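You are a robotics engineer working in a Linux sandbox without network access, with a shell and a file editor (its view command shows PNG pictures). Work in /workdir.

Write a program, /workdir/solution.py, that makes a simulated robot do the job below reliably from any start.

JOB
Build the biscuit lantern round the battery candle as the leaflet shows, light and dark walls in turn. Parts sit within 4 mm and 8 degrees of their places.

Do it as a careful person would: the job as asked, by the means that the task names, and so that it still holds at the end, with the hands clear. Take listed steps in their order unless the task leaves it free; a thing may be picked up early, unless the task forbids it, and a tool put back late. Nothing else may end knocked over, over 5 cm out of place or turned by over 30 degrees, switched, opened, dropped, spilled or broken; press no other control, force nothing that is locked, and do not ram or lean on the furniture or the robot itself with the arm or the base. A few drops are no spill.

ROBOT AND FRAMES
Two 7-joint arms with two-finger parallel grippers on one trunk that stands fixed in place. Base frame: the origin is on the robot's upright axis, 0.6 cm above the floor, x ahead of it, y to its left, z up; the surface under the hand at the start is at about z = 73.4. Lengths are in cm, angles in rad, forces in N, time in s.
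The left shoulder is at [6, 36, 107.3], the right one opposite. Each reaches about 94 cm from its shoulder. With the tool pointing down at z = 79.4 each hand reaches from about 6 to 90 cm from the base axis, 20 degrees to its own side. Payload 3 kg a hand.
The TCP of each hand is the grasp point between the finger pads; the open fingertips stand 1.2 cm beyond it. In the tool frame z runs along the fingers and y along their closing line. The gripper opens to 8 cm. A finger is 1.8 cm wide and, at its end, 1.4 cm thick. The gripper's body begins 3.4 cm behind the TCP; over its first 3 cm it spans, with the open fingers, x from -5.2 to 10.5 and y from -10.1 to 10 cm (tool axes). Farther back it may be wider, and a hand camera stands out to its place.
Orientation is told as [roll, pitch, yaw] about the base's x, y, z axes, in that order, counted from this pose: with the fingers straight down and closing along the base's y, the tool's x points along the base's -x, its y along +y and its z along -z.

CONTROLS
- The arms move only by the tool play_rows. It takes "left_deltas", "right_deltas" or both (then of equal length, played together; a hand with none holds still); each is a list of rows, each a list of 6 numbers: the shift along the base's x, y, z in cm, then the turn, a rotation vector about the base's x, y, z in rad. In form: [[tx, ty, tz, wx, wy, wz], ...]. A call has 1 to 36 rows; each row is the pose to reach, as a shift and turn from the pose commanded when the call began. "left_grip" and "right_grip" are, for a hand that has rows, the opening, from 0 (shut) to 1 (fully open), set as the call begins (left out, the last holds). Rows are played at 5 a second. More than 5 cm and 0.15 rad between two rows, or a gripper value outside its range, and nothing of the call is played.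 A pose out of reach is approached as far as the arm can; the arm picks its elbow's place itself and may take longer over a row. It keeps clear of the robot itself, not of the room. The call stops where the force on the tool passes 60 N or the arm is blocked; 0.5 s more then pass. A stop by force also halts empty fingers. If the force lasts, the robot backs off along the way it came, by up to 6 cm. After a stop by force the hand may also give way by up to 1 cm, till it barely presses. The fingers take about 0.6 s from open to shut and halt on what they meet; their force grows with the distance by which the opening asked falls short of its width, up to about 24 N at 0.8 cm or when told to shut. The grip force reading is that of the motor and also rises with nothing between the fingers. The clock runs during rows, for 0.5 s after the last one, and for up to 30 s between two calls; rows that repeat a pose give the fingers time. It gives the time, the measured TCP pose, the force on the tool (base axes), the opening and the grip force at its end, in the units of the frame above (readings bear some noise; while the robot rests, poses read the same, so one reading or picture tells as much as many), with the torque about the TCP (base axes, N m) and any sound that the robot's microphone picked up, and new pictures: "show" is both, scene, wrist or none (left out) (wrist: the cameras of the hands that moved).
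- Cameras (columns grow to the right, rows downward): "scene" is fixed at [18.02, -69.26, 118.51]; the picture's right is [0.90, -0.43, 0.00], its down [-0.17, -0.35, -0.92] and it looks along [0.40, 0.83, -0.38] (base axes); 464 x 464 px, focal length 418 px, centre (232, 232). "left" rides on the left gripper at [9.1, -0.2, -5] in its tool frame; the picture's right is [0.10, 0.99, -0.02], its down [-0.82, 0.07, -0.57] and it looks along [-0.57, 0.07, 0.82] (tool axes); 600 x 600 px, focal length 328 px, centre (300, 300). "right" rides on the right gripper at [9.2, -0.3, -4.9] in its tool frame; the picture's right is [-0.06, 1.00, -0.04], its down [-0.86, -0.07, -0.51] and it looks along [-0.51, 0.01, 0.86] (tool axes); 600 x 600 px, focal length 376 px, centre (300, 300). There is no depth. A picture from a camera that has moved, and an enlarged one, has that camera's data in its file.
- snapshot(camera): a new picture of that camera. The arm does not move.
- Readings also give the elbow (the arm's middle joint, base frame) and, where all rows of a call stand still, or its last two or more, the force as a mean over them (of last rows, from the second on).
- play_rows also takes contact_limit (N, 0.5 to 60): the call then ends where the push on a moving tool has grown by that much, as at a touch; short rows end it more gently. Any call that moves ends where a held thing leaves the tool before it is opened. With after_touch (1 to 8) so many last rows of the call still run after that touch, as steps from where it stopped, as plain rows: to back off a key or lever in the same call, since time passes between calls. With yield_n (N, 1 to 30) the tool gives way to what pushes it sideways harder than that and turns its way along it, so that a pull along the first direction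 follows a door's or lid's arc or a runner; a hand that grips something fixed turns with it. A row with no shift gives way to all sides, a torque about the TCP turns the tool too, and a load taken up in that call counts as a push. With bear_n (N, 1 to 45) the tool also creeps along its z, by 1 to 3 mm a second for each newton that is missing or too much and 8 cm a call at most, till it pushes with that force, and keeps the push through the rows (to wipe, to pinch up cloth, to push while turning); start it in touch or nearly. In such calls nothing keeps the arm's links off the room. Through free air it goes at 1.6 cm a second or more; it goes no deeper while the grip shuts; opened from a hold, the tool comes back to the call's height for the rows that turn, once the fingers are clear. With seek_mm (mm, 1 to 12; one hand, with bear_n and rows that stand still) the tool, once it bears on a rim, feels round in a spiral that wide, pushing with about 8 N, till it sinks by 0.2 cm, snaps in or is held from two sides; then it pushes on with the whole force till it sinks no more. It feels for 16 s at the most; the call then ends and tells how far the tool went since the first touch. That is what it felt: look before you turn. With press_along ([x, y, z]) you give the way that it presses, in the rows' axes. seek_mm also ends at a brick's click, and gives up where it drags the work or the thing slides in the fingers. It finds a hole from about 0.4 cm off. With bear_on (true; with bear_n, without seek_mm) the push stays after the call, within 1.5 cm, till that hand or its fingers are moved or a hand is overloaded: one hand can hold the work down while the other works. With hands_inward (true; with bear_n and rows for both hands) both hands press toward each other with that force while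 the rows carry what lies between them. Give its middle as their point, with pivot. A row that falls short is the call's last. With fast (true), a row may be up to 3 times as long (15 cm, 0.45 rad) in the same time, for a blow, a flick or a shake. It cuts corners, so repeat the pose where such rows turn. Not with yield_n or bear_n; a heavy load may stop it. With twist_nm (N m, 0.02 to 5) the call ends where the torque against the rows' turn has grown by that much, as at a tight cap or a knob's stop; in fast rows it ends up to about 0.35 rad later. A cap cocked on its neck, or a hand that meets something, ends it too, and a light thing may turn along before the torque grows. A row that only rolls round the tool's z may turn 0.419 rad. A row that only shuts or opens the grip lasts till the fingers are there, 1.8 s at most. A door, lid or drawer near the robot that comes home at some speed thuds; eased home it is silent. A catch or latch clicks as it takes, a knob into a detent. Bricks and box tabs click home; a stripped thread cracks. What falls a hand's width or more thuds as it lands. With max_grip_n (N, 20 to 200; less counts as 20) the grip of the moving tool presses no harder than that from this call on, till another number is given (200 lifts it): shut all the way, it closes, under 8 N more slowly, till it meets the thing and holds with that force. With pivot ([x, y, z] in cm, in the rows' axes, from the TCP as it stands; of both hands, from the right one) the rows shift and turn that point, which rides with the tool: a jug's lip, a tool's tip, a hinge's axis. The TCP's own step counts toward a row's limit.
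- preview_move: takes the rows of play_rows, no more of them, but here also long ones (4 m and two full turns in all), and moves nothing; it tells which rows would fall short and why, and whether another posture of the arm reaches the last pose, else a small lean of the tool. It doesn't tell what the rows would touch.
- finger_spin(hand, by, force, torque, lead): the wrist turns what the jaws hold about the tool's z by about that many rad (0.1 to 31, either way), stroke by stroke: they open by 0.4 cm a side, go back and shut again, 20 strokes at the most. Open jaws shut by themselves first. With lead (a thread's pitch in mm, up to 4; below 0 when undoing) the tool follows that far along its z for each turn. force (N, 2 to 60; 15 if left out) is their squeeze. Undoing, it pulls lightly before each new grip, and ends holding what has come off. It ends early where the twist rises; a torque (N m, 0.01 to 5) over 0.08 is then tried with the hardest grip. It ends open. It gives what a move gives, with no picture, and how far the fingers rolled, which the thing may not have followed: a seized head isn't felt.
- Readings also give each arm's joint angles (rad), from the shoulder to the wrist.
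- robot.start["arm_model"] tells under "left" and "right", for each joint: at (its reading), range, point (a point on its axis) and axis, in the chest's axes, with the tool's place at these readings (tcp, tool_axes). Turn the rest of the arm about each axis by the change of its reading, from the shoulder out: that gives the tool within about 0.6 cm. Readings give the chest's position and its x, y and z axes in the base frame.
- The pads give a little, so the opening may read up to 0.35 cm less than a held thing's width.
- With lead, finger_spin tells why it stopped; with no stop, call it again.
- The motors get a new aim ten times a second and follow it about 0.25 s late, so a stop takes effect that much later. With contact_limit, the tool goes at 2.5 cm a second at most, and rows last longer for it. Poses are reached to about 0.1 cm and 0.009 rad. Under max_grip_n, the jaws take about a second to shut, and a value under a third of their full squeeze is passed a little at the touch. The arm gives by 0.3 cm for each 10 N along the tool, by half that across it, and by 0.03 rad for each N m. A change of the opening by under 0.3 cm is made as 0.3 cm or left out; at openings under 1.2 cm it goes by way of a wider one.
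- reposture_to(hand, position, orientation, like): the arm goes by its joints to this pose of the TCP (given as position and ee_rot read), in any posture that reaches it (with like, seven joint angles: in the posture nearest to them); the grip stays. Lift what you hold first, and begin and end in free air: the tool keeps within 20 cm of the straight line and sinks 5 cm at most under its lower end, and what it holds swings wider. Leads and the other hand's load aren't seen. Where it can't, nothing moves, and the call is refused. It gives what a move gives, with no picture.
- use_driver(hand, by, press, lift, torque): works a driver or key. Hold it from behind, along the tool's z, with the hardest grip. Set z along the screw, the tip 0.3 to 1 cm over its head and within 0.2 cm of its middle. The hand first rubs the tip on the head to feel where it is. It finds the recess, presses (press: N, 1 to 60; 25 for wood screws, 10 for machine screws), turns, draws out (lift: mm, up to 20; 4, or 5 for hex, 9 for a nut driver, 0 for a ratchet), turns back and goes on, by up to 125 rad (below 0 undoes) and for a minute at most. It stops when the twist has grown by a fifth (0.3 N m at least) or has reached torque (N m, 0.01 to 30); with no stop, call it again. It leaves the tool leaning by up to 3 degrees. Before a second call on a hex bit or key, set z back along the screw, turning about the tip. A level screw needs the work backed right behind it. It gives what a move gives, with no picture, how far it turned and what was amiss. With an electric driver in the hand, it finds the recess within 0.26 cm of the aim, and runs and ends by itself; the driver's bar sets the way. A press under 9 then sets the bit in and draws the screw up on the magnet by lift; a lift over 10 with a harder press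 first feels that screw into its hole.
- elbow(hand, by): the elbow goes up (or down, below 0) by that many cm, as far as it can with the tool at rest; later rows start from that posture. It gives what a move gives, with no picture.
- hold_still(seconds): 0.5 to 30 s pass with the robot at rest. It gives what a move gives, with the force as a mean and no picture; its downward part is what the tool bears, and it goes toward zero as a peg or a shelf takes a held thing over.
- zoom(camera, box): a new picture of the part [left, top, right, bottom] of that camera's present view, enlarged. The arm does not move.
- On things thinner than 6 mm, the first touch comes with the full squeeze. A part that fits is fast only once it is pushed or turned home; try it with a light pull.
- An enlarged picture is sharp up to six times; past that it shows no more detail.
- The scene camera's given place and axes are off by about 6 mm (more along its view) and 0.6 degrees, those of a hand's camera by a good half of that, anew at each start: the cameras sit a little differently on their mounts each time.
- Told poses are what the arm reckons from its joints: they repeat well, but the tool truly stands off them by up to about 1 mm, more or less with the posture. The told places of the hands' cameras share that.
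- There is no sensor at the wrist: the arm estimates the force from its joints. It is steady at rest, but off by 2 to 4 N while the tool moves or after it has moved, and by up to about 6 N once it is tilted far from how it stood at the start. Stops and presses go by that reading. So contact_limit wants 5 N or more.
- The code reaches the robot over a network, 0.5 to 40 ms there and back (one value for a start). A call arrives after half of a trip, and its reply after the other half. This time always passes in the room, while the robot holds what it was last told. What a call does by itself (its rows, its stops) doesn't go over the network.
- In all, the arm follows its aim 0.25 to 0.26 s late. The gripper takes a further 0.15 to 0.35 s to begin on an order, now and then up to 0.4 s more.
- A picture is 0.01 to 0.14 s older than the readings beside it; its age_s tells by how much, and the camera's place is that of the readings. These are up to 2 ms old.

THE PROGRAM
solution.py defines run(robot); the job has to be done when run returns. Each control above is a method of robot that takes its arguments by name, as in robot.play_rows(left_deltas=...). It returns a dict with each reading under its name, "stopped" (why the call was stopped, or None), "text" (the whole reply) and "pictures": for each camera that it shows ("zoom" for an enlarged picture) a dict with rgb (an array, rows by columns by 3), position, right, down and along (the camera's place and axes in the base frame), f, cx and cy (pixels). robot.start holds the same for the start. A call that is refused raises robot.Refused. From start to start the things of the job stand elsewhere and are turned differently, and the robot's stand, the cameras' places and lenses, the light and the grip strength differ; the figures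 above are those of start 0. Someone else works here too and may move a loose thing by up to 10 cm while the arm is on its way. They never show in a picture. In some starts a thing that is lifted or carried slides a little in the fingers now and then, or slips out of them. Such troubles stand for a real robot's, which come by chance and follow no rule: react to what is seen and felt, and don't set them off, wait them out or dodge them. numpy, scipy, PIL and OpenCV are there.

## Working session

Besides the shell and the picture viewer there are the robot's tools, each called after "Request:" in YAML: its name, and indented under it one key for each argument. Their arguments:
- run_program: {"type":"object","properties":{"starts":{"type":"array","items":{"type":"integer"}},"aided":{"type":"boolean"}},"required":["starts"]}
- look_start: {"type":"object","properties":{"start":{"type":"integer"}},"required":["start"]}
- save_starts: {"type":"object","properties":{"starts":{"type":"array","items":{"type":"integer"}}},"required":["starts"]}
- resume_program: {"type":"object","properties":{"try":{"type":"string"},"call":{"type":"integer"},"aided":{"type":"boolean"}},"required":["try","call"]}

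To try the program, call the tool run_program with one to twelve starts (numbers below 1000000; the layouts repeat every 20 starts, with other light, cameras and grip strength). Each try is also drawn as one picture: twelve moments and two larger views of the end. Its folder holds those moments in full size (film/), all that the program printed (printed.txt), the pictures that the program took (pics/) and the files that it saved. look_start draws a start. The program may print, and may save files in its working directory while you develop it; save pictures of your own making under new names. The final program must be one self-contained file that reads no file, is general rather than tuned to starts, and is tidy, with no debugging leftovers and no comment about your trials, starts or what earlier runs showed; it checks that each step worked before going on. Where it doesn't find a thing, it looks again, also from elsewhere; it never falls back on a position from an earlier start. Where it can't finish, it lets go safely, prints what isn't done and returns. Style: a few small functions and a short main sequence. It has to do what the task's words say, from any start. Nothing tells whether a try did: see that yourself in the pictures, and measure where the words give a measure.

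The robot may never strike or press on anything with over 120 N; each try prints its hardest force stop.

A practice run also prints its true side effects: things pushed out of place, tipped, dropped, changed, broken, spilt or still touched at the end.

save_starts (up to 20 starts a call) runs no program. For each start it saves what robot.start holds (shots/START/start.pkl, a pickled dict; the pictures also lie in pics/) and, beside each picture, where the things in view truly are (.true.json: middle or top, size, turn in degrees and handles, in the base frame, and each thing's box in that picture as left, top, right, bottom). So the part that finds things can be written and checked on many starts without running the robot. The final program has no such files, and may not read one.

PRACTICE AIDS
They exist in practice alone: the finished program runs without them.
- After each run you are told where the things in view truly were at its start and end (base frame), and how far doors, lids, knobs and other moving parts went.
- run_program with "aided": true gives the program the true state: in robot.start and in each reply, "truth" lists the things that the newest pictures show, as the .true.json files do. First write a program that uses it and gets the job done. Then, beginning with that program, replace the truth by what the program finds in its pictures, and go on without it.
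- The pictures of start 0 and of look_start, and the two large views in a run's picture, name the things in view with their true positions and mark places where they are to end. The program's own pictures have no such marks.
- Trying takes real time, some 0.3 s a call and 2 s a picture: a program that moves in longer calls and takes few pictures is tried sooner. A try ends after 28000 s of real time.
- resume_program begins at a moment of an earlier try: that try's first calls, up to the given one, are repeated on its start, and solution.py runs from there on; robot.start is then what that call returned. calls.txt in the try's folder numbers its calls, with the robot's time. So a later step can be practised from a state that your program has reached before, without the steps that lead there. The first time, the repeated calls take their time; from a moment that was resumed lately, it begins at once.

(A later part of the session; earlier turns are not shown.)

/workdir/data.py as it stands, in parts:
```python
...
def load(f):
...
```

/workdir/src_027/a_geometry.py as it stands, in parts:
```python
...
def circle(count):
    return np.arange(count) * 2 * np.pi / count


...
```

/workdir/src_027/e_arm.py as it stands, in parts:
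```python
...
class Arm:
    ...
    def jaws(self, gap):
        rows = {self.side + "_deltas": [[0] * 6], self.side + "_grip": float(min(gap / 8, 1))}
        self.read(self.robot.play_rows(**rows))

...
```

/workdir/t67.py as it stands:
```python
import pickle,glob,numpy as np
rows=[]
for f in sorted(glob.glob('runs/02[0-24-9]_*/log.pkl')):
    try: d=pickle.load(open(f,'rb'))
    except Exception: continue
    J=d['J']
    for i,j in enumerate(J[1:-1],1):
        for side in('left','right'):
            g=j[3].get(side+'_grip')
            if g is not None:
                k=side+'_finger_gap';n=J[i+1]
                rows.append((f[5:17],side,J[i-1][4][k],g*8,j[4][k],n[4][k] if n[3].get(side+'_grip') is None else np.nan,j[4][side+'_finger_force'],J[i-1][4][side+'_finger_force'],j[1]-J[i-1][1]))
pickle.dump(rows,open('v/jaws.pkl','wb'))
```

Request:
run_program:
  starts: [840,841,842,843,844,845,846,847,848,849]

```text
start 840: the program ran to its end; ended at 1201 s after 833 calls; force stops 0; side effects: none; picture: runs/027_start840/film.png
truly, at the start (base frame, cm): battery candle middle [51.1, -8.3, 76.4], turned 148.0 degrees; star wall middle [61.9, 33.8, 79.0], turned -96.0 degrees; arch wall middle [55.2, 32.7, 79.0], turned -93.0 degrees; star wall middle [70.6, 23.1, 79.0], turned -93.0 degrees; arch wall middle [52.6, 22.8, 79.0], turned 103.0 degrees; star wall middle [69.7, 34.0, 79.0], turned 82.0 degrees; arch wall middle [60.7, 21.3, 79.0], turned -75.0 degrees; lantern roof middle [69.7, -16.0, 77.9], turned -80.0 degrees; large ring biscuit middle [47.8, 8.9, 75.3], turned 8.0 degrees; small ring biscuit middle [42.5, -19.8, 74.9], turned -103.0 degrees; meringue dome middle [77.4, 0.8, 75.7], turned 79.0 degrees; crescent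 topper middle [46.1, -17.2, 77.7], turned 38.0 degrees; lantern base middle [64.3, 7.3, 76.1], turned -93.0 degrees; wooden parts board middle [62.3, 7.4, 74.7], turned -93.0 degrees; cookie pack middle [52.2, -31.3, 75.2], turned -82.0 degrees; cookie pack middle [68.5, -31.1, 75.2], turned -93.0 degrees
truly, at the end (base frame, cm): star wall middle [66.5, 3.0, 80.9], turned -154.0 degrees; arch wall middle [61.7, 3.2, 80.9], turned -34.0 degrees; star wall middle [59.6, 7.5, 80.9], turned -93.0 degrees; arch wall middle [62.2, 11.5, 80.9], turned -154.0 degrees; star wall middle [67.0, 11.2, 80.9], turned -33.0 degrees; arch wall middle [69.1, 7.0, 80.9], turned -93.0 degrees; lantern roof middle [64.3, 7.3, 87.9], turned -34.0 degrees; large ring biscuit middle [64.2, 7.3, 86.7], turned 8.0 degrees; small ring biscuit middle [64.2, 7.3, 88.0], turned -106.0 degrees; meringue dome middle [64.2, 7.3, 89.7], turned 33.0 degrees; crescent topper middle [64.3, 7.2, 91.9], turned 87.0 degrees; cookie pack middle [45.8, -40.9, 75.2], turned -89.0 degrees; brown carton left bottom flap middle [43.7, -56.2, 74.5], turned to 0.0 degrees (shut 90.0, open 0.0); cookie pack middle [57.6, -41.8, 75.2], turned -87.0 degrees; cookie pack middle [52.2, -31.3, 75.2], turned -82.0 degrees; brown carton front bottom flap middle [42.1, -59.4, 73.8], turned to 0.0 degrees (shut 90.0, open 0.0)
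truly, parts that move: brown carton left bottom flap turns from 90 (shut) to 0 (open) degrees: 0 at the start, 0 to 0 on the way, 0 at the end; brown carton front bottom flap turns from 90 (shut) to 0 (open) degrees: 0 at the start, 0 to 0 on the way, 0 at the end
Trouble: injected
The lantern is built.

start 841: the program ran to its end; ended at 1194 s after 820 calls; force stops 0; side effects: none; picture: runs/027_start841/film.png
truly, at the start (base frame, cm): battery candle middle [79.8, 9.3, 77.7], turned -36.0 degrees; star wall middle [59.9, 33.1, 80.3], turned 85.0 degrees; arch wall middle [66.7, 43.7, 80.3], turned 85.0 degrees; star wall middle [63.7, 37.2, 80.3], turned 80.0 degrees; arch wall middle [55.3, 41.1, 80.3], turned 107.0 degrees; star wall middle [70.2, 44.2, 80.3], turned 81.0 degrees; arch wall middle [73.5, 35.8, 80.3], turned 94.0 degrees; lantern roof middle [79.9, -3.2, 79.2], turned -10.0 degrees; large ring biscuit middle [64.8, 1.9, 76.6], turned 51.0 degrees; small ring biscuit middle [52.5, 9.4, 76.6], turned 43.0 degrees; meringue dome middle [51.4, 15.8, 77.1], turned -40.0 degrees; crescent topper middle [54.9, -9.5, 79.0], turned -3.0 degrees; cookie pack middle [62.3, -18.0, 76.7], turned -96.0 degrees; cookie pack middle [55.3, -28.8, 77.3], turned -27.0 degrees; wooden parts board middle [67.0, 19.3, 76.1], turned -86.0 degrees; lantern base middle [69.0, 19.4, 77.4], turned -86.0 degrees
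truly, at the end (base frame, cm): battery candle middle [69.0, 19.3, 79.6], turned -83.0 degrees; star wall middle [71.6, 15.3, 82.2], turned 33.0 degrees; arch wall middle [66.9, 15.0, 82.2], turned -27.0 degrees; star wall middle [71.2, 23.5, 82.2], turned -27.0 degrees; arch wall middle [66.4, 23.3, 82.2], turned -147.0 degrees; star wall middle [64.2, 19.0, 82.2], turned -87.0 degrees; arch wall middle [73.8, 19.6, 82.2], turned 92.0 degrees; lantern roof middle [68.9, 19.3, 89.2], turned 33.0 degrees; large ring biscuit middle [68.9, 19.3, 87.9], turned 93.0 degrees; small ring biscuit middle [68.9, 19.3, 89.2], turned 75.0 degrees; meringue dome middle [68.9, 19.3, 90.9], turned -11.0 degrees; crescent topper middle [68.9, 19.3, 93.1], turned 93.0 degrees; brown carton back bottom flap middle [51.2, -56.9, 76.1], turned to 0.0 degrees (shut 90.0, open 0.0); brown carton front bottom flap middle [57.6, -43.3, 75.2], turned to 0.0 degrees (shut 90.0, open 0.0); cookie pack middle [55.3, -28.8, 77.3], turned -27.0 degrees; brown carton left bottom flap middle [59.4, -40.3, 75.8], turned to 0.0 degrees (shut 90.0, open 0.0)
truly, parts that move: brown carton back bottom flap turns from 90 (shut) to 0 (open) degrees: 0 at the start, 0 to 0 on the way, 0 at the end; brown carton front bottom flap turns from 90 (shut) to 0 (open) degrees: 0 at the start, 0 to 0 on the way, 0 at the end; brown carton left bottom flap turns from 90 (shut) to 0 (open) degrees: 0 at the start, 0 to 0 on the way, 0 at the end
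Trouble: injected
The lantern is built.

start 842: the program ran to its end; ended at 872 s after 594 calls; force stops 0; side effects: none; picture: runs/027_start842/film.png
truly, at the start (base frame, cm): battery candle middle [50.8, -0.6, 76.8], turned -138.0 degrees; star wall middle [67.8, 16.3, 79.5], turned -98.0 degrees; arch wall middle [62.4, 23.8, 79.5], turned 86.0 degrees; star wall middle [61.7, 15.1, 79.5], turned 86.0 degrees; arch wall middle [54.4, 24.4, 79.5], turned -94.0 degrees; star wall middle [52.1, 14.9, 79.5], turned 91.0 degrees; arch wall middle [68.4, 24.8, 79.5], turned 85.0 degrees; lantern roof middle [67.4, -24.7, 78.4], turned 53.0 degrees; large ring biscuit middle [50.8, -19.3, 75.7], turned 56.0 degrees; small ring biscuit middle [44.5, -11.4, 75.7], turned -120.0 degrees; meringue dome middle [45.8, 18.6, 76.2], turned 38.0 degrees; crescent topper middle [46.7, -28.3, 78.1], turned -103.0 degrees; folded teal t-shirt middle [66.1, 47.8, 76.8], turned -93.0 degrees; cookie pack middle [67.4, -39.5, 75.5], turned -112.0 degrees; folded teal t-shirt middle [66.7, 47.0, 74.8], turned -96.0 degrees; lantern base middle [63.1, -1.2, 76.6], turned -94.0 degrees
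truly, at the end (base frame, cm): battery candle middle [63.0, -1.3, 78.7], turned -107.0 degrees; star wall middle [58.3, -1.0, 81.4], turned -94.0 degrees; arch wall middle [67.8, -1.6, 81.4], turned 87.0 degrees; star wall middle [65.2, -5.6, 81.4], turned -154.0 degrees; arch wall middle [60.4, -5.3, 81.4], turned -34.0 degrees; star wall middle [65.6, 2.7, 81.4], turned 147.0 degrees; arch wall middle [60.9, 3.0, 81.4], turned -154.0 degrees; lantern roof middle [63.0, -1.3, 88.3], turned 87.0 degrees; large ring biscuit middle [63.0, -1.3, 87.1], turned 68.0 degrees; small ring biscuit middle [63.0, -1.3, 88.4], turned -133.0 degrees; meringue dome middle [62.9, -1.3, 90.1], turned 54.0 degrees; crescent topper middle [62.9, -1.3, 92.3], turned -94.0 degrees; cookie pack middle [42.7, -50.1, 76.4], turned 67.0 degrees; cookie pack middle [45.6, -39.1, 75.5], turned -69.0 degrees; cookie pack middle [60.7, -49.7, 75.5], turned -106.0 degrees; brown carton left bottom flap middle [44.0, -63.5, 74.9], turned to 0.0 degrees (shut 90.0, open 0.0)
truly, parts that move: brown carton left bottom flap turns from 90 (shut) to 0 (open) degrees: 0 at the start, 0 to 0 on the way, 0 at the end
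The lantern is built.

start 843: the program ran to its end; ended at 1304 s after 847 calls; force stops 0; side effects: none; picture: runs/027_start843/film.png
truly, at the start (base frame, cm): battery candle middle [38.3, 35.5, 77.3], turned -114.0 degrees; star wall middle [43.0, 40.4, 79.9], turned 101.0 degrees; arch wall middle [44.3, 33.2, 79.9], turned -96.0 degrees; star wall middle [53.2, 40.7, 79.9], turned 96.0 degrees; arch wall middle [51.6, 31.4, 79.9], turned -100.0 degrees; star wall middle [63.0, 41.1, 79.9], turned 102.0 degrees; arch wall middle [59.2, 33.3, 79.9], turned 95.0 degrees; lantern roof middle [70.0, -7.4, 78.9], turned 63.0 degrees; large ring biscuit middle [71.5, 17.9, 76.2], turned 153.0 degrees; small ring biscuit middle [40.6, 2.4, 76.2], turned 42.0 degrees; meringue dome middle [45.2, 3.0, 76.7], turned 99.0 degrees; crescent topper middle [47.3, -8.9, 78.6], turned -103.0 degrees; lantern base middle [58.4, 16.3, 77.1], turned -84.0 degrees; wooden parts board middle [56.4, 16.0, 75.7], turned -84.0 degrees; folded teal t-shirt middle [52.5, 65.0, 77.3], turned -82.0 degrees; folded teal t-shirt middle [53.2, 64.3, 75.3], turned -85.0 degrees
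truly, at the end (base frame, cm): battery candle middle [58.4, 16.3, 79.2], turned -113.0 degrees; star wall middle [61.2, 12.4, 81.8], turned -145.0 degrees; arch wall middle [56.5, 11.8, 81.8], turned 156.0 degrees; star wall middle [53.6, 15.7, 81.8], turned 96.0 degrees; arch wall middle [55.6, 20.1, 81.8], turned -144.0 degrees; star wall middle [60.3, 20.6, 81.8], turned 156.0 degrees; arch wall middle [63.1, 16.8, 81.8], turned 96.0 degrees; lantern roof middle [58.3, 16.3, 88.8], turned 156.0 degrees; large ring biscuit middle [58.4, 16.3, 87.5], turned -88.0 degrees; small ring biscuit middle [58.3, 16.3, 88.8], turned 40.0 degrees; meringue dome middle [58.4, 16.3, 90.6], turned 143.0 degrees; crescent topper middle [58.4, 16.2, 92.7], turned -84.0 degrees; cookie pack middle [49.4, -35.2, 76.3], turned -88.0 degrees; brown carton left bottom flap middle [50.9, -48.4, 75.4], turned to 0.0 degrees (shut 90.0, open 0.0); brown carton front bottom flap middle [50.9, -52.0, 74.8], turned to 0.0 degrees (shut 90.0, open 0.0); brown carton left wall middle [59.4, -47.5, 75.4], turned to 2.0 degrees (shut 90.0, open 0.0)
truly, parts that move: brown carton left bottom flap turns from 90 (shut) to 0 (open) degrees: 0 at the start, 0 to 0 on the way, 0 at the end; brown carton front bottom flap turns from 90 (shut) to 0 (open) degrees: 0 at the start, 0 to 0 on the way, 0 at the end; brown carton left wall turns from 90 (shut) to 0 (open) degrees: 2 at the start, 2 to 2 on the way, 2 at the end
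Trouble: the left arm stopped: it fell short
Trouble: injected
Trouble: the right arm stopped: stopped in row 16 (right hand): the force on the tool changed by as much as was asked; the commanded pose now lies on the row's line, as far along as the tool got
The lantern is built.

start 844: the program ran to its end; ended at 1089 s after 751 calls; force stops 0; side effects: none; picture: runs/027_start844/film.png
truly, at the start (base frame, cm): battery candle middle [59.8, 13.4, 76.2], turned -151.0 degrees; star wall middle [54.8, 15.5, 78.6], turned -109.0 degrees; arch wall middle [64.2, 15.4, 78.6], turned -95.0 degrees; star wall middle [62.4, 22.9, 78.6], turned -110.0 degrees; arch wall middle [55.6, 25.5, 78.6], turned -92.0 degrees; star wall middle [72.3, 22.9, 78.6], turned 85.0 degrees; arch wall middle [69.1, 14.7, 78.6], turned 79.0 degrees; lantern roof middle [71.9, -20.4, 77.6], turned 151.0 degrees; large ring biscuit middle [49.9, -30.2, 74.1], turned -81.0 degrees; small ring biscuit middle [46.9, -16.9, 75.2], turned -74.0 degrees; meringue dome middle [50.3, 11.9, 75.6], turned -101.0 degrees; crescent topper middle [50.6, -20.3, 77.4], turned -174.0 degrees; lantern base middle [65.3, 0.3, 76.0], turned -95.0 degrees; wooden parts board middle [63.4, 0.4, 74.7], turned -95.0 degrees; cookie pack middle [68.9, -37.0, 75.4], turned -104.0 degrees; cookie pack middle [53.6, -38.9, 75.4], turned -99.0 degrees
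truly, at the end (base frame, cm): battery candle middle [65.2, 0.2, 77.9], turned 178.0 degrees; star wall middle [60.8, 0.6, 80.4], turned -97.0 degrees; arch wall middle [63.3, 4.2, 80.4], turned 24.0 degrees; star wall middle [67.0, -3.9, 80.4], turned -157.0 degrees; arch wall middle [62.6, -3.5, 80.4], turned -36.0 degrees; star wall middle [67.7, 3.8, 80.4], turned 144.0 degrees; arch wall middle [69.6, -0.3, 80.4], turned 84.0 degrees; lantern roof middle [65.2, 0.2, 86.9], turned 144.0 degrees; large ring biscuit middle [65.2, 0.2, 85.7], turned -144.0 degrees; small ring biscuit middle [65.3, 0.2, 86.9], turned -166.0 degrees; meringue dome middle [65.2, 0.1, 88.6], turned -73.0 degrees; crescent topper middle [65.2, 0.1, 90.5], turned -97.0 degrees; cookie pack middle [46.8, -47.4, 76.3], turned 86.0 degrees; cookie pack middle [53.6, -38.9, 75.4], turned -99.0 degrees; cookie pack middle [58.8, -48.4, 75.4], turned -97.0 degrees; brown carton left bottom flap middle [45.6, -61.8, 74.5], turned to 0.0 degrees (shut 90.0, open 0.0)
truly, parts that move: brown carton left wall turns from 90 (shut) to 0 (open) degrees: 2 at the start, 2 to 2 on the way, 2 at the end; brown carton left bottom flap turns from 90 (shut) to 0 (open) degrees: 0 at the start, 0 to 0 on the way, 0 at the end
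Trouble: the arch wall does not sit right
The lantern is built.

start 845: the program ran to its end; ended at 1042 s after 703 calls; force stops 0; side effects: none; picture: runs/027_start845/film.png
truly, at the start (base frame, cm): battery candle middle [45.8, -0.2, 75.5], turned -83.0 degrees; star wall middle [55.4, 23.2, 78.7], turned 104.0 degrees; arch wall middle [63.2, 24.6, 78.7], turned 100.0 degrees; star wall middle [72.5, 15.4, 78.7], turned -93.0 degrees; arch wall middle [63.2, 14.6, 78.7], turned 103.0 degrees; star wall middle [74.3, 23.4, 78.7], turned 89.0 degrees; arch wall middle [57.2, 16.3, 78.7], turned -93.0 degrees; lantern roof middle [71.3, -18.3, 77.7], turned -86.0 degrees; large ring biscuit middle [55.6, -29.3, 75.0], turned 58.0 degrees; small ring biscuit middle [47.2, -11.6, 75.1], turned 99.0 degrees; meringue dome middle [50.8, 26.3, 75.6], turned -88.0 degrees; crescent topper middle [49.3, -25.9, 77.4], turned 60.0 degrees; cookie pack middle [55.7, -37.5, 78.0], turned -99.0 degrees; cookie pack middle [71.6, -38.9, 75.1], turned -123.0 degrees; cookie pack middle [61.1, -48.5, 75.1], turned -95.0 degrees; cookie pack middle [48.0, -48.9, 75.1], turned -86.0 degrees
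truly, at the end (base frame, cm): star wall middle [68.8, 4.1, 80.5], turned 148.0 degrees; arch wall middle [63.8, -3.6, 80.5], turned 147.0 degrees; star wall middle [61.8, 0.5, 80.5], turned -93.0 degrees; arch wall middle [64.3, 4.3, 80.5], turned -153.0 degrees; star wall middle [68.5, -3.9, 80.5], turned -153.0 degrees; arch wall middle [71.0, 0.0, 80.5], turned -93.0 degrees; lantern roof middle [66.4, 0.3, 87.2], turned -93.0 degrees; large ring biscuit middle [66.3, 0.3, 86.0], turned -55.0 degrees; small ring biscuit middle [66.3, 0.3, 87.3], turned 99.0 degrees; meringue dome middle [66.3, 0.3, 88.9], turned -162.0 degrees; crescent topper middle [66.4, 0.2, 91.0], turned 87.0 degrees; cookie pack middle [55.7, -37.5, 78.0], turned -99.0 degrees; cookie pack middle [48.0, -48.9, 75.1], turned -86.0 degrees; cookie pack middle [61.1, -48.5, 75.1], turned -95.0 degrees; brown carton left bottom flap middle [48.3, -62.3, 74.4], turned to 0.0 degrees (shut 90.0, open 0.0); brown carton front bottom flap middle [47.7, -65.8, 73.7], turned to 0.0 degrees (shut 90.0, open 0.0)
truly, parts that move: brown carton left bottom flap turns from 90 (shut) to 0 (open) degrees: 0 at the start, 0 to 0 on the way, 0 at the end; brown carton front bottom flap turns from 90 (shut) to 0 (open) degrees: 0 at the start, 0 to 0 on the way, 0 at the end
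Trouble: the right arm stopped: stopped in row 5 (right hand): the held thing left the tool; the commanded pose is now the measured one
The lantern is built.

start 846: the program ran to its end; ended at 1698 s after 1147 calls; force stops 0; side effects: none; picture: runs/027_start846/film.png
truly, at the start (base frame, cm): battery candle middle [82.7, -4.1, 77.6], turned 45.0 degrees; star wall middle [65.1, 9.9, 80.1], turned 93.0 degrees; arch wall middle [57.1, 20.0, 80.1], turned 85.0 degrees; star wall middle [74.3, 12.7, 80.1], turned -89.0 degrees; arch wall middle [57.1, 12.3, 80.1], turned 96.0 degrees; star wall middle [71.8, 20.5, 80.1], turned 92.0 degrees; arch wall middle [66.5, 20.8, 80.1], turned -89.0 degrees; lantern roof middle [77.5, -29.3, 79.0], turned 10.0 degrees; large ring biscuit middle [84.4, -14.7, 76.5], turned -75.0 degrees; small ring biscuit middle [50.8, -25.0, 76.2], turned 101.0 degrees; meringue dome middle [72.5, -17.4, 77.0], turned -114.0 degrees; crescent topper middle [54.3, -29.2, 78.8], turned 87.0 degrees; cookie pack middle [61.6, -41.5, 76.5], turned -101.0 degrees; lantern base middle [69.5, -2.8, 77.3], turned -89.0 degrees; wooden parts board middle [67.6, -2.9, 76.0], turned -89.0 degrees; folded teal t-shirt middle [67.8, 46.2, 77.7], turned -87.0 degrees
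truly, at the end (base frame, cm): battery candle middle [69.5, -2.9, 79.4], turned 61.0 degrees; star wall middle [71.9, -6.7, 81.9], turned -148.0 degrees; arch wall middle [74.1, -2.7, 81.9], turned 92.0 degrees; star wall middle [65.0, -3.0, 81.9], turned -88.0 degrees; arch wall middle [67.1, 1.0, 81.9], turned -148.0 degrees; star wall middle [71.7, 1.1, 81.9], turned 152.0 degrees; arch wall middle [67.3, -6.9, 81.9], turned -28.0 degrees; lantern roof middle [69.4, -2.8, 88.5], turned 91.0 degrees; large ring biscuit middle [69.5, -2.8, 87.3], turned -47.0 degrees; small ring biscuit middle [69.4, -2.8, 88.6], turned 137.0 degrees; meringue dome middle [69.4, -2.8, 90.2], turned -173.0 degrees; crescent topper middle [54.3, -32.7, 76.5], turned 91.0 degrees; cookie pack middle [55.0, -53.3, 76.5], turned -85.0 degrees; cookie pack middle [61.6, -41.5, 76.5], turned -101.0 degrees; folded teal t-shirt middle [67.8, 46.2, 77.7], turned -87.0 degrees; cookie pack middle [67.3, -52.1, 77.6], turned 139.0 degrees
Trouble: the grip on the crescent failed
Trouble: the crescent cannot be gripped where it is
Trouble: the crescent cannot be gripped where it is
Trouble: the crescent cannot be gripped where it is
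Trouble: the crescent cannot be gripped where it is
Trouble: the crescent cannot be gripped where it is
Trouble: the crescent cannot be gripped where it is
Trouble: the crescent cannot be gripped where it is
Trouble: the crescent cannot be gripped where it is
Trouble: the crescent cannot be gripped where it is
Trouble: the crescent cannot be gripped where it is
Trouble: the crescent cannot be gripped where it is
Not done: crescent.

start 847: the program ran to its end; ended at 1136 s after 781 calls; force stops 0; side effects: none; picture: runs/027_start847/film.png
truly, at the start (base frame, cm): battery candle middle [55.1, -11.1, 76.0], turned -64.0 degrees; star wall middle [56.0, 36.5, 78.5], turned 98.0 degrees; arch wall middle [45.4, 29.6, 78.5], turned -81.0 degrees; star wall middle [59.7, 28.8, 78.5], turned -96.0 degrees; arch wall middle [46.8, 36.6, 78.5], turned -84.0 degrees; star wall middle [59.4, 36.8, 78.5], turned 93.0 degrees; arch wall middle [54.8, 30.9, 78.5], turned -82.0 degrees; lantern roof middle [69.3, -10.5, 77.4], turned 49.0 degrees; large ring biscuit middle [41.2, -0.2, 74.7], turned -79.0 degrees; small ring biscuit middle [71.9, 6.7, 75.0], turned -11.0 degrees; meringue dome middle [47.4, 22.3, 75.4], turned 103.0 degrees; crescent topper middle [45.1, -12.9, 77.2], turned -38.0 degrees; lantern base middle [58.8, 14.4, 75.8], turned -84.0 degrees; wooden parts board middle [57.0, 14.2, 74.5], turned -84.0 degrees; cookie pack middle [48.2, -25.9, 75.0], turned -91.0 degrees; cookie pack middle [50.5, -34.8, 76.0], turned 90.0 degrees
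truly, at the end (base frame, cm): star wall middle [61.5, 10.8, 80.2], turned -144.0 degrees; arch wall middle [63.2, 14.9, 80.2], turned -84.0 degrees; star wall middle [60.6, 18.4, 80.2], turned -24.0 degrees; arch wall middle [57.0, 10.3, 80.2], turned -24.0 degrees; star wall middle [54.4, 13.9, 80.2], turned 96.0 degrees; arch wall middle [56.2, 18.0, 80.2], turned 36.0 degrees; lantern roof middle [58.7, 14.4, 86.7], turned 156.0 degrees; large ring biscuit middle [58.8, 14.3, 85.6], turned -104.0 degrees; small ring biscuit middle [58.8, 14.4, 86.8], turned -58.0 degrees; meringue dome middle [58.7, 14.4, 88.4], turned 160.0 degrees; crescent topper middle [58.7, 14.4, 90.4], turned 96.0 degrees; cookie pack middle [50.5, -34.8, 76.0], turned 90.0 degrees; brown carton left bottom flap middle [54.2, -47.6, 74.3], turned to 0.0 degrees (shut 90.0, open 0.0); brown carton front bottom flap middle [53.7, -51.1, 73.6], turned to 0.0 degrees (shut 90.0, open 0.0); cookie pack middle [48.2, -25.9, 75.0], turned -91.0 degrees; folded teal t-shirt middle [53.5, 63.2, 76.2], turned -83.0 degrees
truly, parts that move: brown carton left bottom flap turns from 90 (shut) to 0 (open) degrees: 0 at the start, 0 to 0 on the way, 0 at the end; brown carton front bottom flap turns from 90 (shut) to 0 (open) degrees: 0 at the start, 0 to 0 on the way, 0 at the end
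The lantern is built.

start 848: the program ran to its end; ended at 889 s after 596 calls; force stops 0; side effects: none; picture: runs/027_start848/film.png
truly, at the start (base frame, cm): battery candle middle [85.4, 26.1, 77.0], turned 62.0 degrees; star wall middle [61.4, 33.4, 79.6], turned -105.0 degrees; arch wall middle [69.9, 29.3, 79.6], turned -81.0 degrees; star wall middle [72.7, 40.3, 79.6], turned -84.0 degrees; arch wall middle [77.0, 33.1, 79.6], turned 81.0 degrees; star wall middle [79.0, 40.3, 79.6], turned 91.0 degrees; arch wall middle [65.2, 39.7, 79.6], turned -86.0 degrees; lantern roof middle [76.3, -3.0, 78.5], turned 146.0 degrees; large ring biscuit middle [55.7, 29.5, 76.0], turned -175.0 degrees; small ring biscuit middle [64.0, -9.5, 76.0], turned 118.0 degrees; meringue dome middle [59.3, 39.3, 76.4], turned 84.0 degrees; crescent topper middle [60.4, -7.4, 78.3], turned 90.0 degrees; cookie pack middle [65.0, -21.6, 76.0], turned -87.0 degrees
truly, at the end (base frame, cm): battery candle middle [74.1, 16.0, 78.9], turned 16.0 degrees; star wall middle [69.5, 16.0, 81.4], turned 90.0 degrees; arch wall middle [78.8, 15.9, 81.4], turned -91.0 degrees; star wall middle [76.4, 20.0, 81.4], turned -30.0 degrees; arch wall middle [71.8, 20.0, 81.4], turned 29.0 degrees; star wall middle [76.4, 11.9, 81.4], turned 30.0 degrees; arch wall middle [71.8, 11.9, 81.4], turned -31.0 degrees; lantern roof middle [74.1, 15.9, 88.2], turned 150.0 degrees; large ring biscuit middle [74.1, 16.0, 87.0], turned 175.0 degrees; small ring biscuit middle [74.1, 15.9, 88.2], turned 117.0 degrees; meringue dome middle [74.0, 15.9, 89.9], turned 53.0 degrees; crescent topper middle [74.0, 15.9, 92.0], turned 89.0 degrees; cookie pack middle [59.4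, -34.6, 76.0], turned -90.0 degrees; brown carton left bottom flap middle [61.0, -47.8, 75.2], turned to 0.0 degrees (shut 90.0, open 0.0); brown carton front bottom flap middle [60.7, -51.3, 74.5], turned to 0.0 degrees (shut 90.0, open 0.0); brown carton left wall middle [69.5, -47.6, 75.2], turned to 2.0 degrees (shut 90.0, open 0.0)
truly, parts that move: brown carton left bottom flap turns from 90 (shut) to 0 (open) degrees: 0 at the start, 0 to 0 on the way, 0 at the end; brown carton front bottom flap turns from 90 (shut) to 0 (open) degrees: 0 at the start, 0 to 0 on the way, 0 at the end; brown carton left wall turns from 90 (shut) to 0 (open) degrees: 2 at the start, 2 to 2 on the way, 2 at the end
The lantern is built.

start 849: the program ran to its end; ended at 1120 s after 755 calls; force stops 0; side effects: none; picture: runs/027_start849/film.png
truly, at the start (base frame, cm): battery candle middle [79.3, 9.7, 77.3], turned 106.0 degrees; star wall middle [64.1, 28.4, 79.8], turned 74.0 degrees; arch wall middle [55.9, 28.5, 79.8], turned 66.0 degrees; star wall middle [62.5, 18.6, 79.8], turned 95.0 degrees; arch wall middle [56.9, 18.6, 79.8], turned 84.0 degrees; star wall middle [70.4, 26.0, 79.8], turned 77.0 degrees; arch wall middle [70.0, 17.1, 79.8], turned 93.0 degrees; lantern roof middle [69.7, -20.5, 78.8], turned -104.0 degrees; large ring biscuit middle [49.7, 10.3, 76.3], turned 169.0 degrees; small ring biscuit middle [45.4, -9.7, 76.3], turned -138.0 degrees; meringue dome middle [80.5, 1.1, 76.3], turned 91.0 degrees; crescent topper middle [47.6, -22.3, 78.5], turned -102.0 degrees; cookie pack middle [65.6, -36.4, 78.9], turned -89.0 degrees; folded teal t-shirt middle [69.9, 51.3, 77.5], turned -95.0 degrees; folded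 teal t-shirt middle [70.5, 50.5, 75.5], turned -98.0 degrees; cookie pack middle [46.2, -34.5, 76.4], turned -106.0 degrees
truly, at the end (base frame, cm): battery candle middle [64.9, 2.3, 79.1], turned 46.0 degrees; star wall middle [67.6, 5.9, 81.6], turned -36.0 degrees; arch wall middle [62.3, -1.3, 81.6], turned -36.0 degrees; star wall middle [60.5, 2.8, 81.6], turned 83.0 degrees; arch wall middle [63.1, 6.5, 81.6], turned -156.0 degrees; star wall middle [66.8, -1.8, 81.6], turned 24.0 degrees; arch wall middle [69.4, 1.9, 81.6], turned 84.0 degrees; lantern roof middle [64.9, 2.3, 88.2], turned -96.0 degrees; large ring biscuit middle [64.9, 2.3, 87.0], turned 171.0 degrees; small ring biscuit middle [64.9, 2.3, 88.2], turned -152.0 degrees; meringue dome middle [64.8, 2.2, 89.9], turned 138.0 degrees; crescent topper middle [64.9, 2.2, 91.9], turned -97.0 degrees; cookie pack middle [45.3, -43.2, 76.4], turned -104.0 degrees; cookie pack middle [46.2, -34.5, 76.4], turned -106.0 degrees; cookie pack middle [56.8, -47.7, 76.4], turned -93.0 degrees; brown carton left bottom flap middle [43.9, -59.1, 75.6], turned to 0.0 degrees (shut 90.0, open 0.0)
truly, parts that move: brown carton left wall turns from 90 (shut) to 0 (open) degrees: 2 at the start, 2 to 2 on the way, 2 at the end; brown carton left bottom flap turns from 90 (shut) to 0 (open) degrees: 0 at the start, 0 to 0 on the way, 0 at the end
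Trouble: injected
The lantern is built.
```

```bash
cd /workdir; n=$(grep -n "grip on the crescent failed" runs/027_start846/log.txt | head -1 | cut -d: -f1); sed -n "$((n-18)),$((n+8))p" runs/027_start846/log.txt | cut -c1-190; echo; n=$(grep -n "TROUBLE" runs/027_start844/log.txt | head -1 | cut -d: -f1); sed -n "$((n-19)),$((n+2))p" runs/027_start844/log.txt | cut -c1-400
```

```text
 848.0 c593    fit#222 base q0.74 col0.17 n1 [0.01 0.01 0.01 | 0.0 0.0 -0.1] 
 848.0 c593    fit#223 roof q0.74 col0.50 n1 [-0.02 -0.01 -0.01 | -0.0 -0.0 0.1] 
 848.0 c593    fit#224 dome q0.93 col0.60 n1 [-0.07 0.06 0.04 | 0.2 0.1 -0.2] 
 848.0 c593 SEATED dome [-0.10 -0.03 0.04 | -0.0 0.2 -0.2]
 850.2 c594 plan crescent cost 0.11 right [ 54.4  -29.22  79.87  -0.    -0.     0.    -1.62] [69.55 -2.81 93.39 -0.   -0.    0.    1.6 ] 0.0s
 868.1 c604 scan#225 1425
 876.2 c607 REPOSTURE right [0.511, -0.707, -0.654, 2.588, -0.442, 1.19, 0.161] [-0.211, -0.56, -0.005, 2.613, -0.007, 1.086, -0.213] None
 883.6 c611    fit#226 crescent q0.86 col0.72 n1 [-0.00 0.01 -0.02 | 0.1 0.0 -0.1] 
 883.6 c611 plan crescent cost 0.12 right [ 54.39 -29.21  79.84   0.     0.    -0.    -1.62] [69.55 -2.81 93.39 -0.   -0.    0.    1.6 ] 0.0s
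 923.0 c641   play right {'contact_limit': 9} miss [-0.07 -0.01 -0.04 | -0.2 0.0 -0.0] gap 1.57 0.1 F [ 0.5 -1.1 -0.2] 
 923.0 c642    fit#227 crescent q0.89 col0.66 n1 [-0.01 -0.02 -0.00 | -0.0 -0.1 -0.3] 
 923.0 c642    fit#228 crescent q0.87 col0.68 n1 [0.01 0.02 0.01 | -0.0 0.0 0.2] 
 926.5 c643   play right {'contact_limit': 9} miss [-0.00 0.06 -0.03 | -0.2 0.0 -0.0] gap 1.57 0.1 F [-0.4 -0.5  0.6] 
 958.8 c671   feel 1.57 0.1
 964.1 c676   feel 0.56 0.1
1004.0 c709   feel 1.57 0.1
1009.2 c714   feel 0.73 0.1
1011.5 c716 PINCH 0.64 1.01 0.1 False 85s
1012.6 c717 TROUBLE the grip on the crescent failed
1047.1 c741 survey#229 [('cresc', 54.4, -32.9, 76.2, 72), (8,)]  []
1047.1 c741 plan crescent cost 3.22 right [ 54.38 -33.86  76.76   0.64  -0.     0.    -1.54] [69.55 -3.04 93.46  0.63  0.02 -0.    1.6 ] 0.0s
1072.8 c749 scan#230 2714
1080.4 c752 REPOSTURE right [0.293, -0.623, -0.466, 2.597, -0.295, 1.134, 0.031] [-0.208, -0.56, -0.012, 2.613, -0.003, 1.086, -0.216] None
1087.8 c756    fit#231 crescent q0.86 col0.69 n1 [-0.01 0.15 0.12 | 8.0 1.1 -0.2] 
1087.8 c756 plan crescent None 0.0s
1087.8 c756 plan crescent None 0.0s
1087.8 c756 plan crescent None 0.0s

 122.0 c62 plan arch wall cost -0.03 left [64.22 15.49 81.81 -0.    0.    0.   -1.66] [ 58.45 -13.98  81.81  -0.    -0.     0.    -0.61] 0.2s
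 130.9 c65   play left {'contact_limit': 9} miss [0.01 -0.04 -0.05 | 0.1 -0.1 0.0] gap 1.56 0.0 F [1.6 0.4 1. ] 
 130.9 c66    fit#4 arch wall q0.92 col0.25 n1 [-0.01 -0.04 -0.01 | -0.0 -0.3 1.2] 
 130.9 c66    fit#5 arch wall q0.84 col0.45 n1 [0.01 0.04 0.00 | -0.1 -0.1 -0.3] 
 133.9 c67   play left {'contact_limit': 9} miss [0.04 -0.03 -0.04 | -0.0 -0.1 0.0] gap 1.56 0.1 F [1.3 0.3 1.2] 
 138.0 c71   feel 1.56 0.1
 142.9 c76   feel 0.55 0.9
 158.0 c89   feel 1.57 0.1
 163.1 c94   feel 0.55 1.1
 163.1 c94 PINCH 0.56 0.55 0.7 True 29s
 168.3 c98    fit#6 arch wall q0.85 col0.11 n1 [-0.07 0.02 -0.13 | 0.3 0.3 -0.1] 
 168.3 c98   slip [0.05 -0.02 0.13 | -0.1 0.4 0.1]
 170.6 c101    fit#7 arch wall q0.85 col0.13 n1 [-0.02 0.01 -0.00 | 0.1 0.1 0.0] 
 170.6 c101   slip [0.01 0.00 0.00 | 0.0 0.1 -0.0]
 173.0 c104   play left {'contact_limit': 8} miss [0.01 0.02 -0.00 | 0.2 0.2 0.1] gap 0.55 1.0 F [1.  1.  2.5] 
 173.0 c106    fit#8 arch wall q0.84 col0.12 n1 [0.01 -0.00 -0.02 | 0.1 -0.0 0.0] 
 173.0 c106   slip [-0.01 0.00 0.02 | -0.1 0.0 -0.0]
 176.5 c110    fit#9 arch wall q0.81 col0.20 n1 [-0.06 -0.10 -0.04 | 1.7 -1.1 -2.4] 
 176.5 c110 NOT SEATED arch wall [-0.01 -0.03 -0.04 | -2.0 -0.0 -2.4]
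 176.5 c110 TROUBLE the arch wall does not sit right
 201.4 c127 REPOSTURE left [0.415, -0.677, -0.574, 2.604, -0.384, 1.152, 0.113] [-0.213, -0.56, -0.005, 2.613, -0.003, 1.087, -0.215] None
 211.4 c135    fit#10 base q0.68 col0.86 n1 [0.01 -0.01 0.00 | -0.0 -0.0 0.2] 
```

```bash
cd /workdir && cat > t73.py <<'E'
import pickle,sys
d=pickle.load(open('runs/027_start846/log.pkl','rb'));J=d['J'];k='right_finger_gap'
for a,b in zip(J,J[1:]):
    if 610<b[0]<716 and 'right_grip' in b[3]: print(f"{a[4][k]:.2f} ask {8*b[3]['right_grip']:.3f} -> {b[4][k]:.2f} ({b[1]-a[1]:.1f}s)",end=' | ')
E
python3 t73.py; cat > t74.py <<'E'
import pickle,numpy as np,cv2
R=pickle.load(open('v/jaws.pkl','rb'));A=np.array([r[2:] for r in R])
g,u,h,h2,F,F0,dt=A.T
m=(abs(g-u)<.45)&(g<1.3)&(F<.5)&(F0<.5)&(u>.8)&(g>.74)
im=np.full((600,1200,3),255,np.uint8);r=np.random.default_rng(0)
for a,b,c in zip(g[m],u[m],h[m]):
    x=int(600+(b-a)*1300);y=int(300-(c-b+r.normal(0,.001))*1200);cv2.circle(im,(x,y),1,(0,0,0),-1)
for v in np.arange(-.4,.41,.1): cv2.line(im,(int(600+v*1300),0),(int(600+v*1300),600),(255,150,150))
for v in np.arange(-.2,.21,.1): cv2.line(im,(0,int(300-v*1200)),(1200,int(300-v*1200)),(255,150,150))
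cv2.imwrite('v/a.jpg',im)
E
python3 t74.py
```

```text
7.94 ask 1.644 -> 1.61 (5.1s) | 1.61 ask 0.914 -> 0.80 (1.5s) | 0.80 ask 1.600 -> 1.61 (1.2s) | 1.61 ask 0.877 -> 0.84 (1.1s) | 0.84 ask 1.104 -> 1.12 (1.3s) | 1.12 ask 0.852 -> 0.91 (1.4s) | 0.91 ask 1.173 -> 1.19 (1.2s) | 1.19 ask 1.600 -> 1.61 (1.3s) | 1.61 ask 0.941 -> 1.01 (0.9s) | 1.01 ask 1.155 -> 1.01 (0.7s) | 1.01 ask 1.166 -> 1.01 (0.8s) | 1.01 ask 1.149 -> 1.01 (0.7s) | 1.01 ask 1.184 -> 1.01 (0.8s) | 1.01 ask 1.173 -> 1.01 (0.7s) | 1.01 ask 1.100 -> 1.08 (1.3s) | 1.08 ask 1.600 -> 1.57 (1.0s) | 1.57 ask 0.936 -> 0.98 (0.9s) | 0.98 ask 1.600 -> 1.57 (1.0s) | 1.57 ask 0.853 -> 0.94 (1.3s) | 0.94 ask 1.166 -> 1.23 (1.3s) | 1.23 ask 0.868 -> 0.88 (1.2s) | 0.88 ask 1.600 -> 1.57 (1.1s) | 1.57 ask 0.936 -> 0.98 (1.0s) | 0.98 ask 1.600 -> 1.57 (1.1s) | 1.57 ask 0.904 -> 0.94 (1.2s) | 0.94 ask 1.127 -> 1.15 (1.4s) | 1.15 ask 0.892 -> 0.88 (1.2s) | 0.88 ask 1.600 -> 1.57 (1.0s) | 1.57 ask 0.853 -> 0.77 (1.1s) | 0.77 ask 1.111 -> 1.08 (1.3s) | 1.08 ask 1.600 -> 1.57 (1.1s) | 1.57 ask 0.917 -> 0.94 (0.9s) | 0.94 ask 1.158 -> 1.26 (1.5s) | 1.26 ask 0.912 -> 0.91 (1.2s) | 0.91 ask 1.135 -> 1.12 (1.5s) | 1.12 ask 0.950 -> 1.01 (1.8s) | 1.01 ask 1.188 -> 1.01 (0.7s) | 1.01 ask 1.162 -> 1.01 (0.8s) | 1.01 ask 1.159 -> 1.01 (0.7s) | 1.01 ask 1.162 -> 1.01 (0.7s) | 1.01 ask 1.135 -> 1.12 (1.5s) | 1.12 ask 0.864 -> 0.84 (1.4s) | 0.84 ask 1.165 -> 1.15 (1.3s) | 1.15 ask 0.903 -> 0.84 (1.4s) | 0.84 ask 1.128 -> 1.15 (1.2s) | 1.15 ask 0.899 -> 0.91 (1.5s) | 0.91 ask 1.180 -> 1.19 (1.3s) | 1.19 ask 1.600 -> 1.61 (1.1s) | 1.61 ask 0.943 -> 0.98 (1.0s) | 0.98 ask 1.600 -> 1.57 (0.9s) | 1.57 ask 0.886 -> 0.98 (1.1s) | 0.98 ask 1.600 -> 1.57 (1.2s) | 1.57 ask 0.629 -> 0.56 (1.2s) | 0.56 ask 1.150 -> 1.15 (0.9s) | 1.15 ask 0.950 ->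 0.94 (1.3s) | 0.94 ask 1.151 -> 1.23 (1.4s) | 1.23 ask 0.882 -> 0.88 (1.3s) | 0.88 ask 1.600 -> 1.57 (0.9s) | 1.57 ask 0.909 -> 0.98 (1.1s) | 0.98 ask 1.600 -> 1.57 (1.2s) | 1.57 ask 0.884 -> 0.94 (1.1s) | 0.94 ask 1.135 -> 1.15 (1.5s) | 1.15 ask 0.939 -> 0.88 (1.3s) | 0.88 ask 1.600 -> 1.57 (1.2s) | 1.57 ask 0.873 -> 0.94 (1.1s) | 0.94 ask 1.156 -> 1.23 (1.2s) | 1.23 ask 0.858 -> 0.88 (1.3s) | 0.88 ask 1.600 -> 1.57 (1.1s) | 1.57 ask 0.933 -> 0.98 (1.2s) | 0.98 ask 1.600 -> 1.57 (0.9s) | 1.57 ask 0.929 -> 0.94 (1.4s) | 0.94 ask 1.122 -> 1.15 (1.2s) | 1.15 ask 0.938 -> 0.88 (1.4s) | 0.88 ask 1.600 -> 1.57 (0.9s) | 1.57 ask 0.856 -> 0.94 (1.1s) | 0.94 ask 1.130 -> 1.15 (1.4s) | 1.15 ask 0.865 -> 0.94 (1.4s) | 0.94 ask 1.141 -> 1.15 (1.4s) | 1.15 ask 0.930 -> 0.94 (1.5s) | 0.94 ask 1.121 -> 1.15 (1.5s) | 1.15 ask 0.855 -> 0.77 (1.4s) | 0.77 ask 1.600 -> 1.57 (1.1s) | 1.57 ask 0.629 -> 0.73 (1.1s) | 0.73 ask 1.150 -> 1.12 (0.9s) | 
```

View /workdir/v/a.jpg

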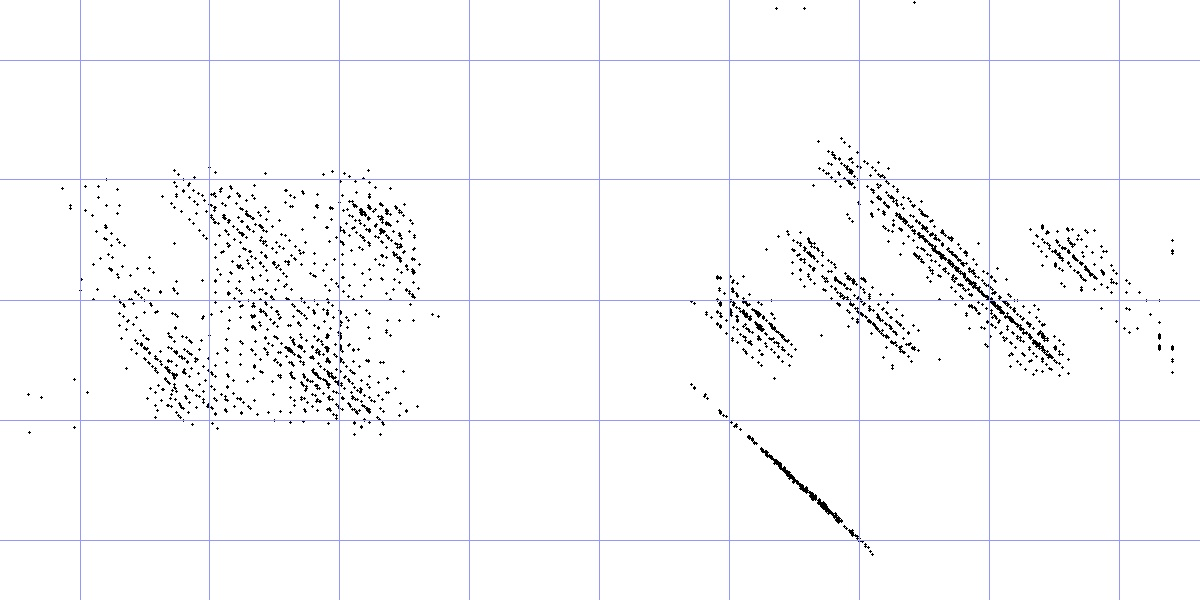

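```bash
cd /workdir && sed -i "s#runs/02\[0-24-9\]_#runs/0[23][0-24-9]_#" t67.py && python3 t67.py && cat > t75.py <<'E'
import pickle,numpy as np,cv2,collections
R=pickle.load(open('v/jaws.pkl','rb'));S=collections.defaultdict(list)
for r in R: S[r[0]].append(r[2:])
Q={}
for k,v in S.items():
    h=np.unique(np.array(v)[:,2]);h=h[(h>.7)&(h<6.5)]
    q=np.arange(.0121,.06,.00002);c=abs(np.exp(2j*np.pi*h[:,None]/q).mean(0));i=np.flatnonzero(c>.9*c.max())[-1];Q[k]=(q[i],c[i])
print(sorted((round(a,3),round(b,1)) for a,b in Q.values()).__str__().replace('np.float64','').replace('(','').replace(')',''))
pickle.dump(Q,open('v/quantum.pkl','wb'))
A=np.array([r[2:] for r in R if Q[r[0]][0]<.017 or Q[r[0]][1]<.55]);g,u,h,h2,F,F0,dt=A.T
m=(abs(g-u)<1.2)&(g<1.8)&(F<.4)&(F0<.4)&(u>.6)&(g>.74);print(m.sum())
im=np.full((600,1200,3),255,np.uint8);r=np.random.default_rng(0)
for a,b,c,t in zip(g[m],u[m],h[m],dt[m]):
    x=int(600+(b-a)*550);y=int(300-((c-a+.05+r.normal(0,.002))%.1-.05)*5000);cv2.circle(im,(x,y),2,(0,0,255*int(t>1.15)),-1)
for v in np.arange(-1,1.01,.1): cv2.line(im,(int(600+v*550),0),(int(600+v*550),600),(255,150,150))
cv2.imwrite('v/a.jpg',im)
E
python3 t75.py
```

```text
[0.02, 0.3, 0.02, 0.3, 0.02, 0.4, 0.02, 0.4, 0.02, 1.0, 0.02, 1.0, 0.021, 0.5, 0.021, 0.5, 0.021, 0.6, 0.022, 0.7, 0.022, 0.7, 0.023, 0.3, 0.023, 0.4, 0.023, 0.6, 0.023, 0.7, 0.023, 0.7, 0.023, 0.8, 0.023, 0.8, 0.024, 0.4, 0.024, 0.5, 0.024, 0.5, 0.024, 0.5, 0.024, 0.8, 0.025, 0.7, 0.025, 0.8, 0.027, 0.4, 0.027, 0.4, 0.027, 0.4, 0.027, 0.8, 0.028, 0.2, 0.028, 0.8, 0.028, 0.8, 0.028, 0.8, 0.028, 0.8, 0.029, 0.8, 0.029, 0.8, 0.03, 0.3, 0.03, 0.9, 0.031, 0.8, 0.031, 0.8, 0.032, 0.8, 0.032, 0.8, 0.032, 0.8, 0.032, 0.8, 0.034, 0.8, 0.034, 0.8, 0.034, 0.8, 0.034, 0.8, 0.035, 0.8, 0.035, 0.8, 0.035, 0.8, 0.035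, 0.8, 0.036, 0.8, 0.036, 0.8, 0.036, 0.8, 0.037, 0.3, 0.037, 0.8, 0.038, 0.8, 0.038, 0.8, 0.038, 0.8, 0.038, 0.8, 0.039, 0.8, 0.039, 0.8, 0.039, 0.8, 0.04, 0.4, 0.04, 0.9, 0.05, 0.3, 0.05, 0.3, 0.051, 0.3]
2010
```

View /workdir/v/a.jpg

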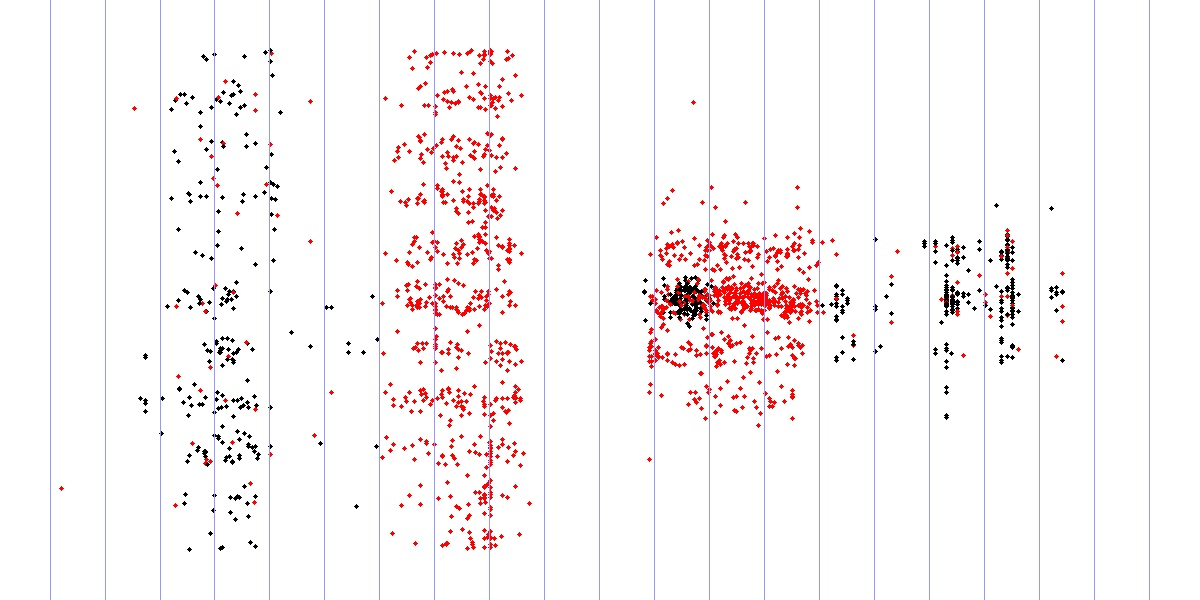

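```bash
cd /workdir && cat > t76.py <<'E'
import pickle,numpy as np,cv2
R=pickle.load(open('v/jaws.pkl','rb'));A=np.array([r[2:] for r in R])
g,u,h,h2,F,F0,dt=A.T
def plot(x,y,c,xr,yr,t):
    im=np.full((450,600,3),255,np.uint8);r=np.random.default_rng(0)
    for v in np.arange(np.ceil(xr[0]*20),xr[1]*20)/20: X=int((v-xr[0])/np.ptp(xr)*600);cv2.line(im,(X,0),(X,450),(255,200,200));cv2.putText(im,f'{v:.2f}',(X,445),0,.35,(0,0,0))
    for v in np.arange(np.ceil(yr[0]*20),yr[1]*20)/20: Y=int((yr[1]-v)/np.ptp(yr)*450);cv2.line(im,(0,Y),(600,Y),(255,200,200));cv2.putText(im,f'{v:.2f}',(0,Y),0,.35,(0,0,0))
    for a,b,k in zip(x,y,c): cv2.circle(im,(int((a-xr[0])/np.ptp(xr)*600),int((yr[1]-b+r.normal(0,.002))/np.ptp(yr)*450)),1,(0,0,255*int(k)),-1)
    cv2.putText(im,t,(100,15),0,.5,(0,0,0));return im
ok=(F<.4)&(F0<.4)&(u>.84)&(u<.951);m=ok&(g>1.5)&(g<1.8);n=ok&(g>1)&(g<1.3)
cv2.imwrite('v/a.jpg',np.vstack([np.hstack([plot(u[m],h[m],dt[m]>1.25,(.84,.96),(.7,1.1),'h vs u, from 1.6'),plot((g-u)[m],(g-h)[m],dt[m]>1.25,(.55,.9),(.5,.95),'made vs asked change')]),np.hstack([plot(u[n],h[n],dt[n]>1.25,(.84,.96),(.7,1.1),'h vs u, from 1.15'),plot((g-u)[n],(g-h)[n],dt[n]>1.25,(.05,.45),(0,.55),'made vs asked')])]))
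E
python3 t76.py
```

```text
(no output)
```

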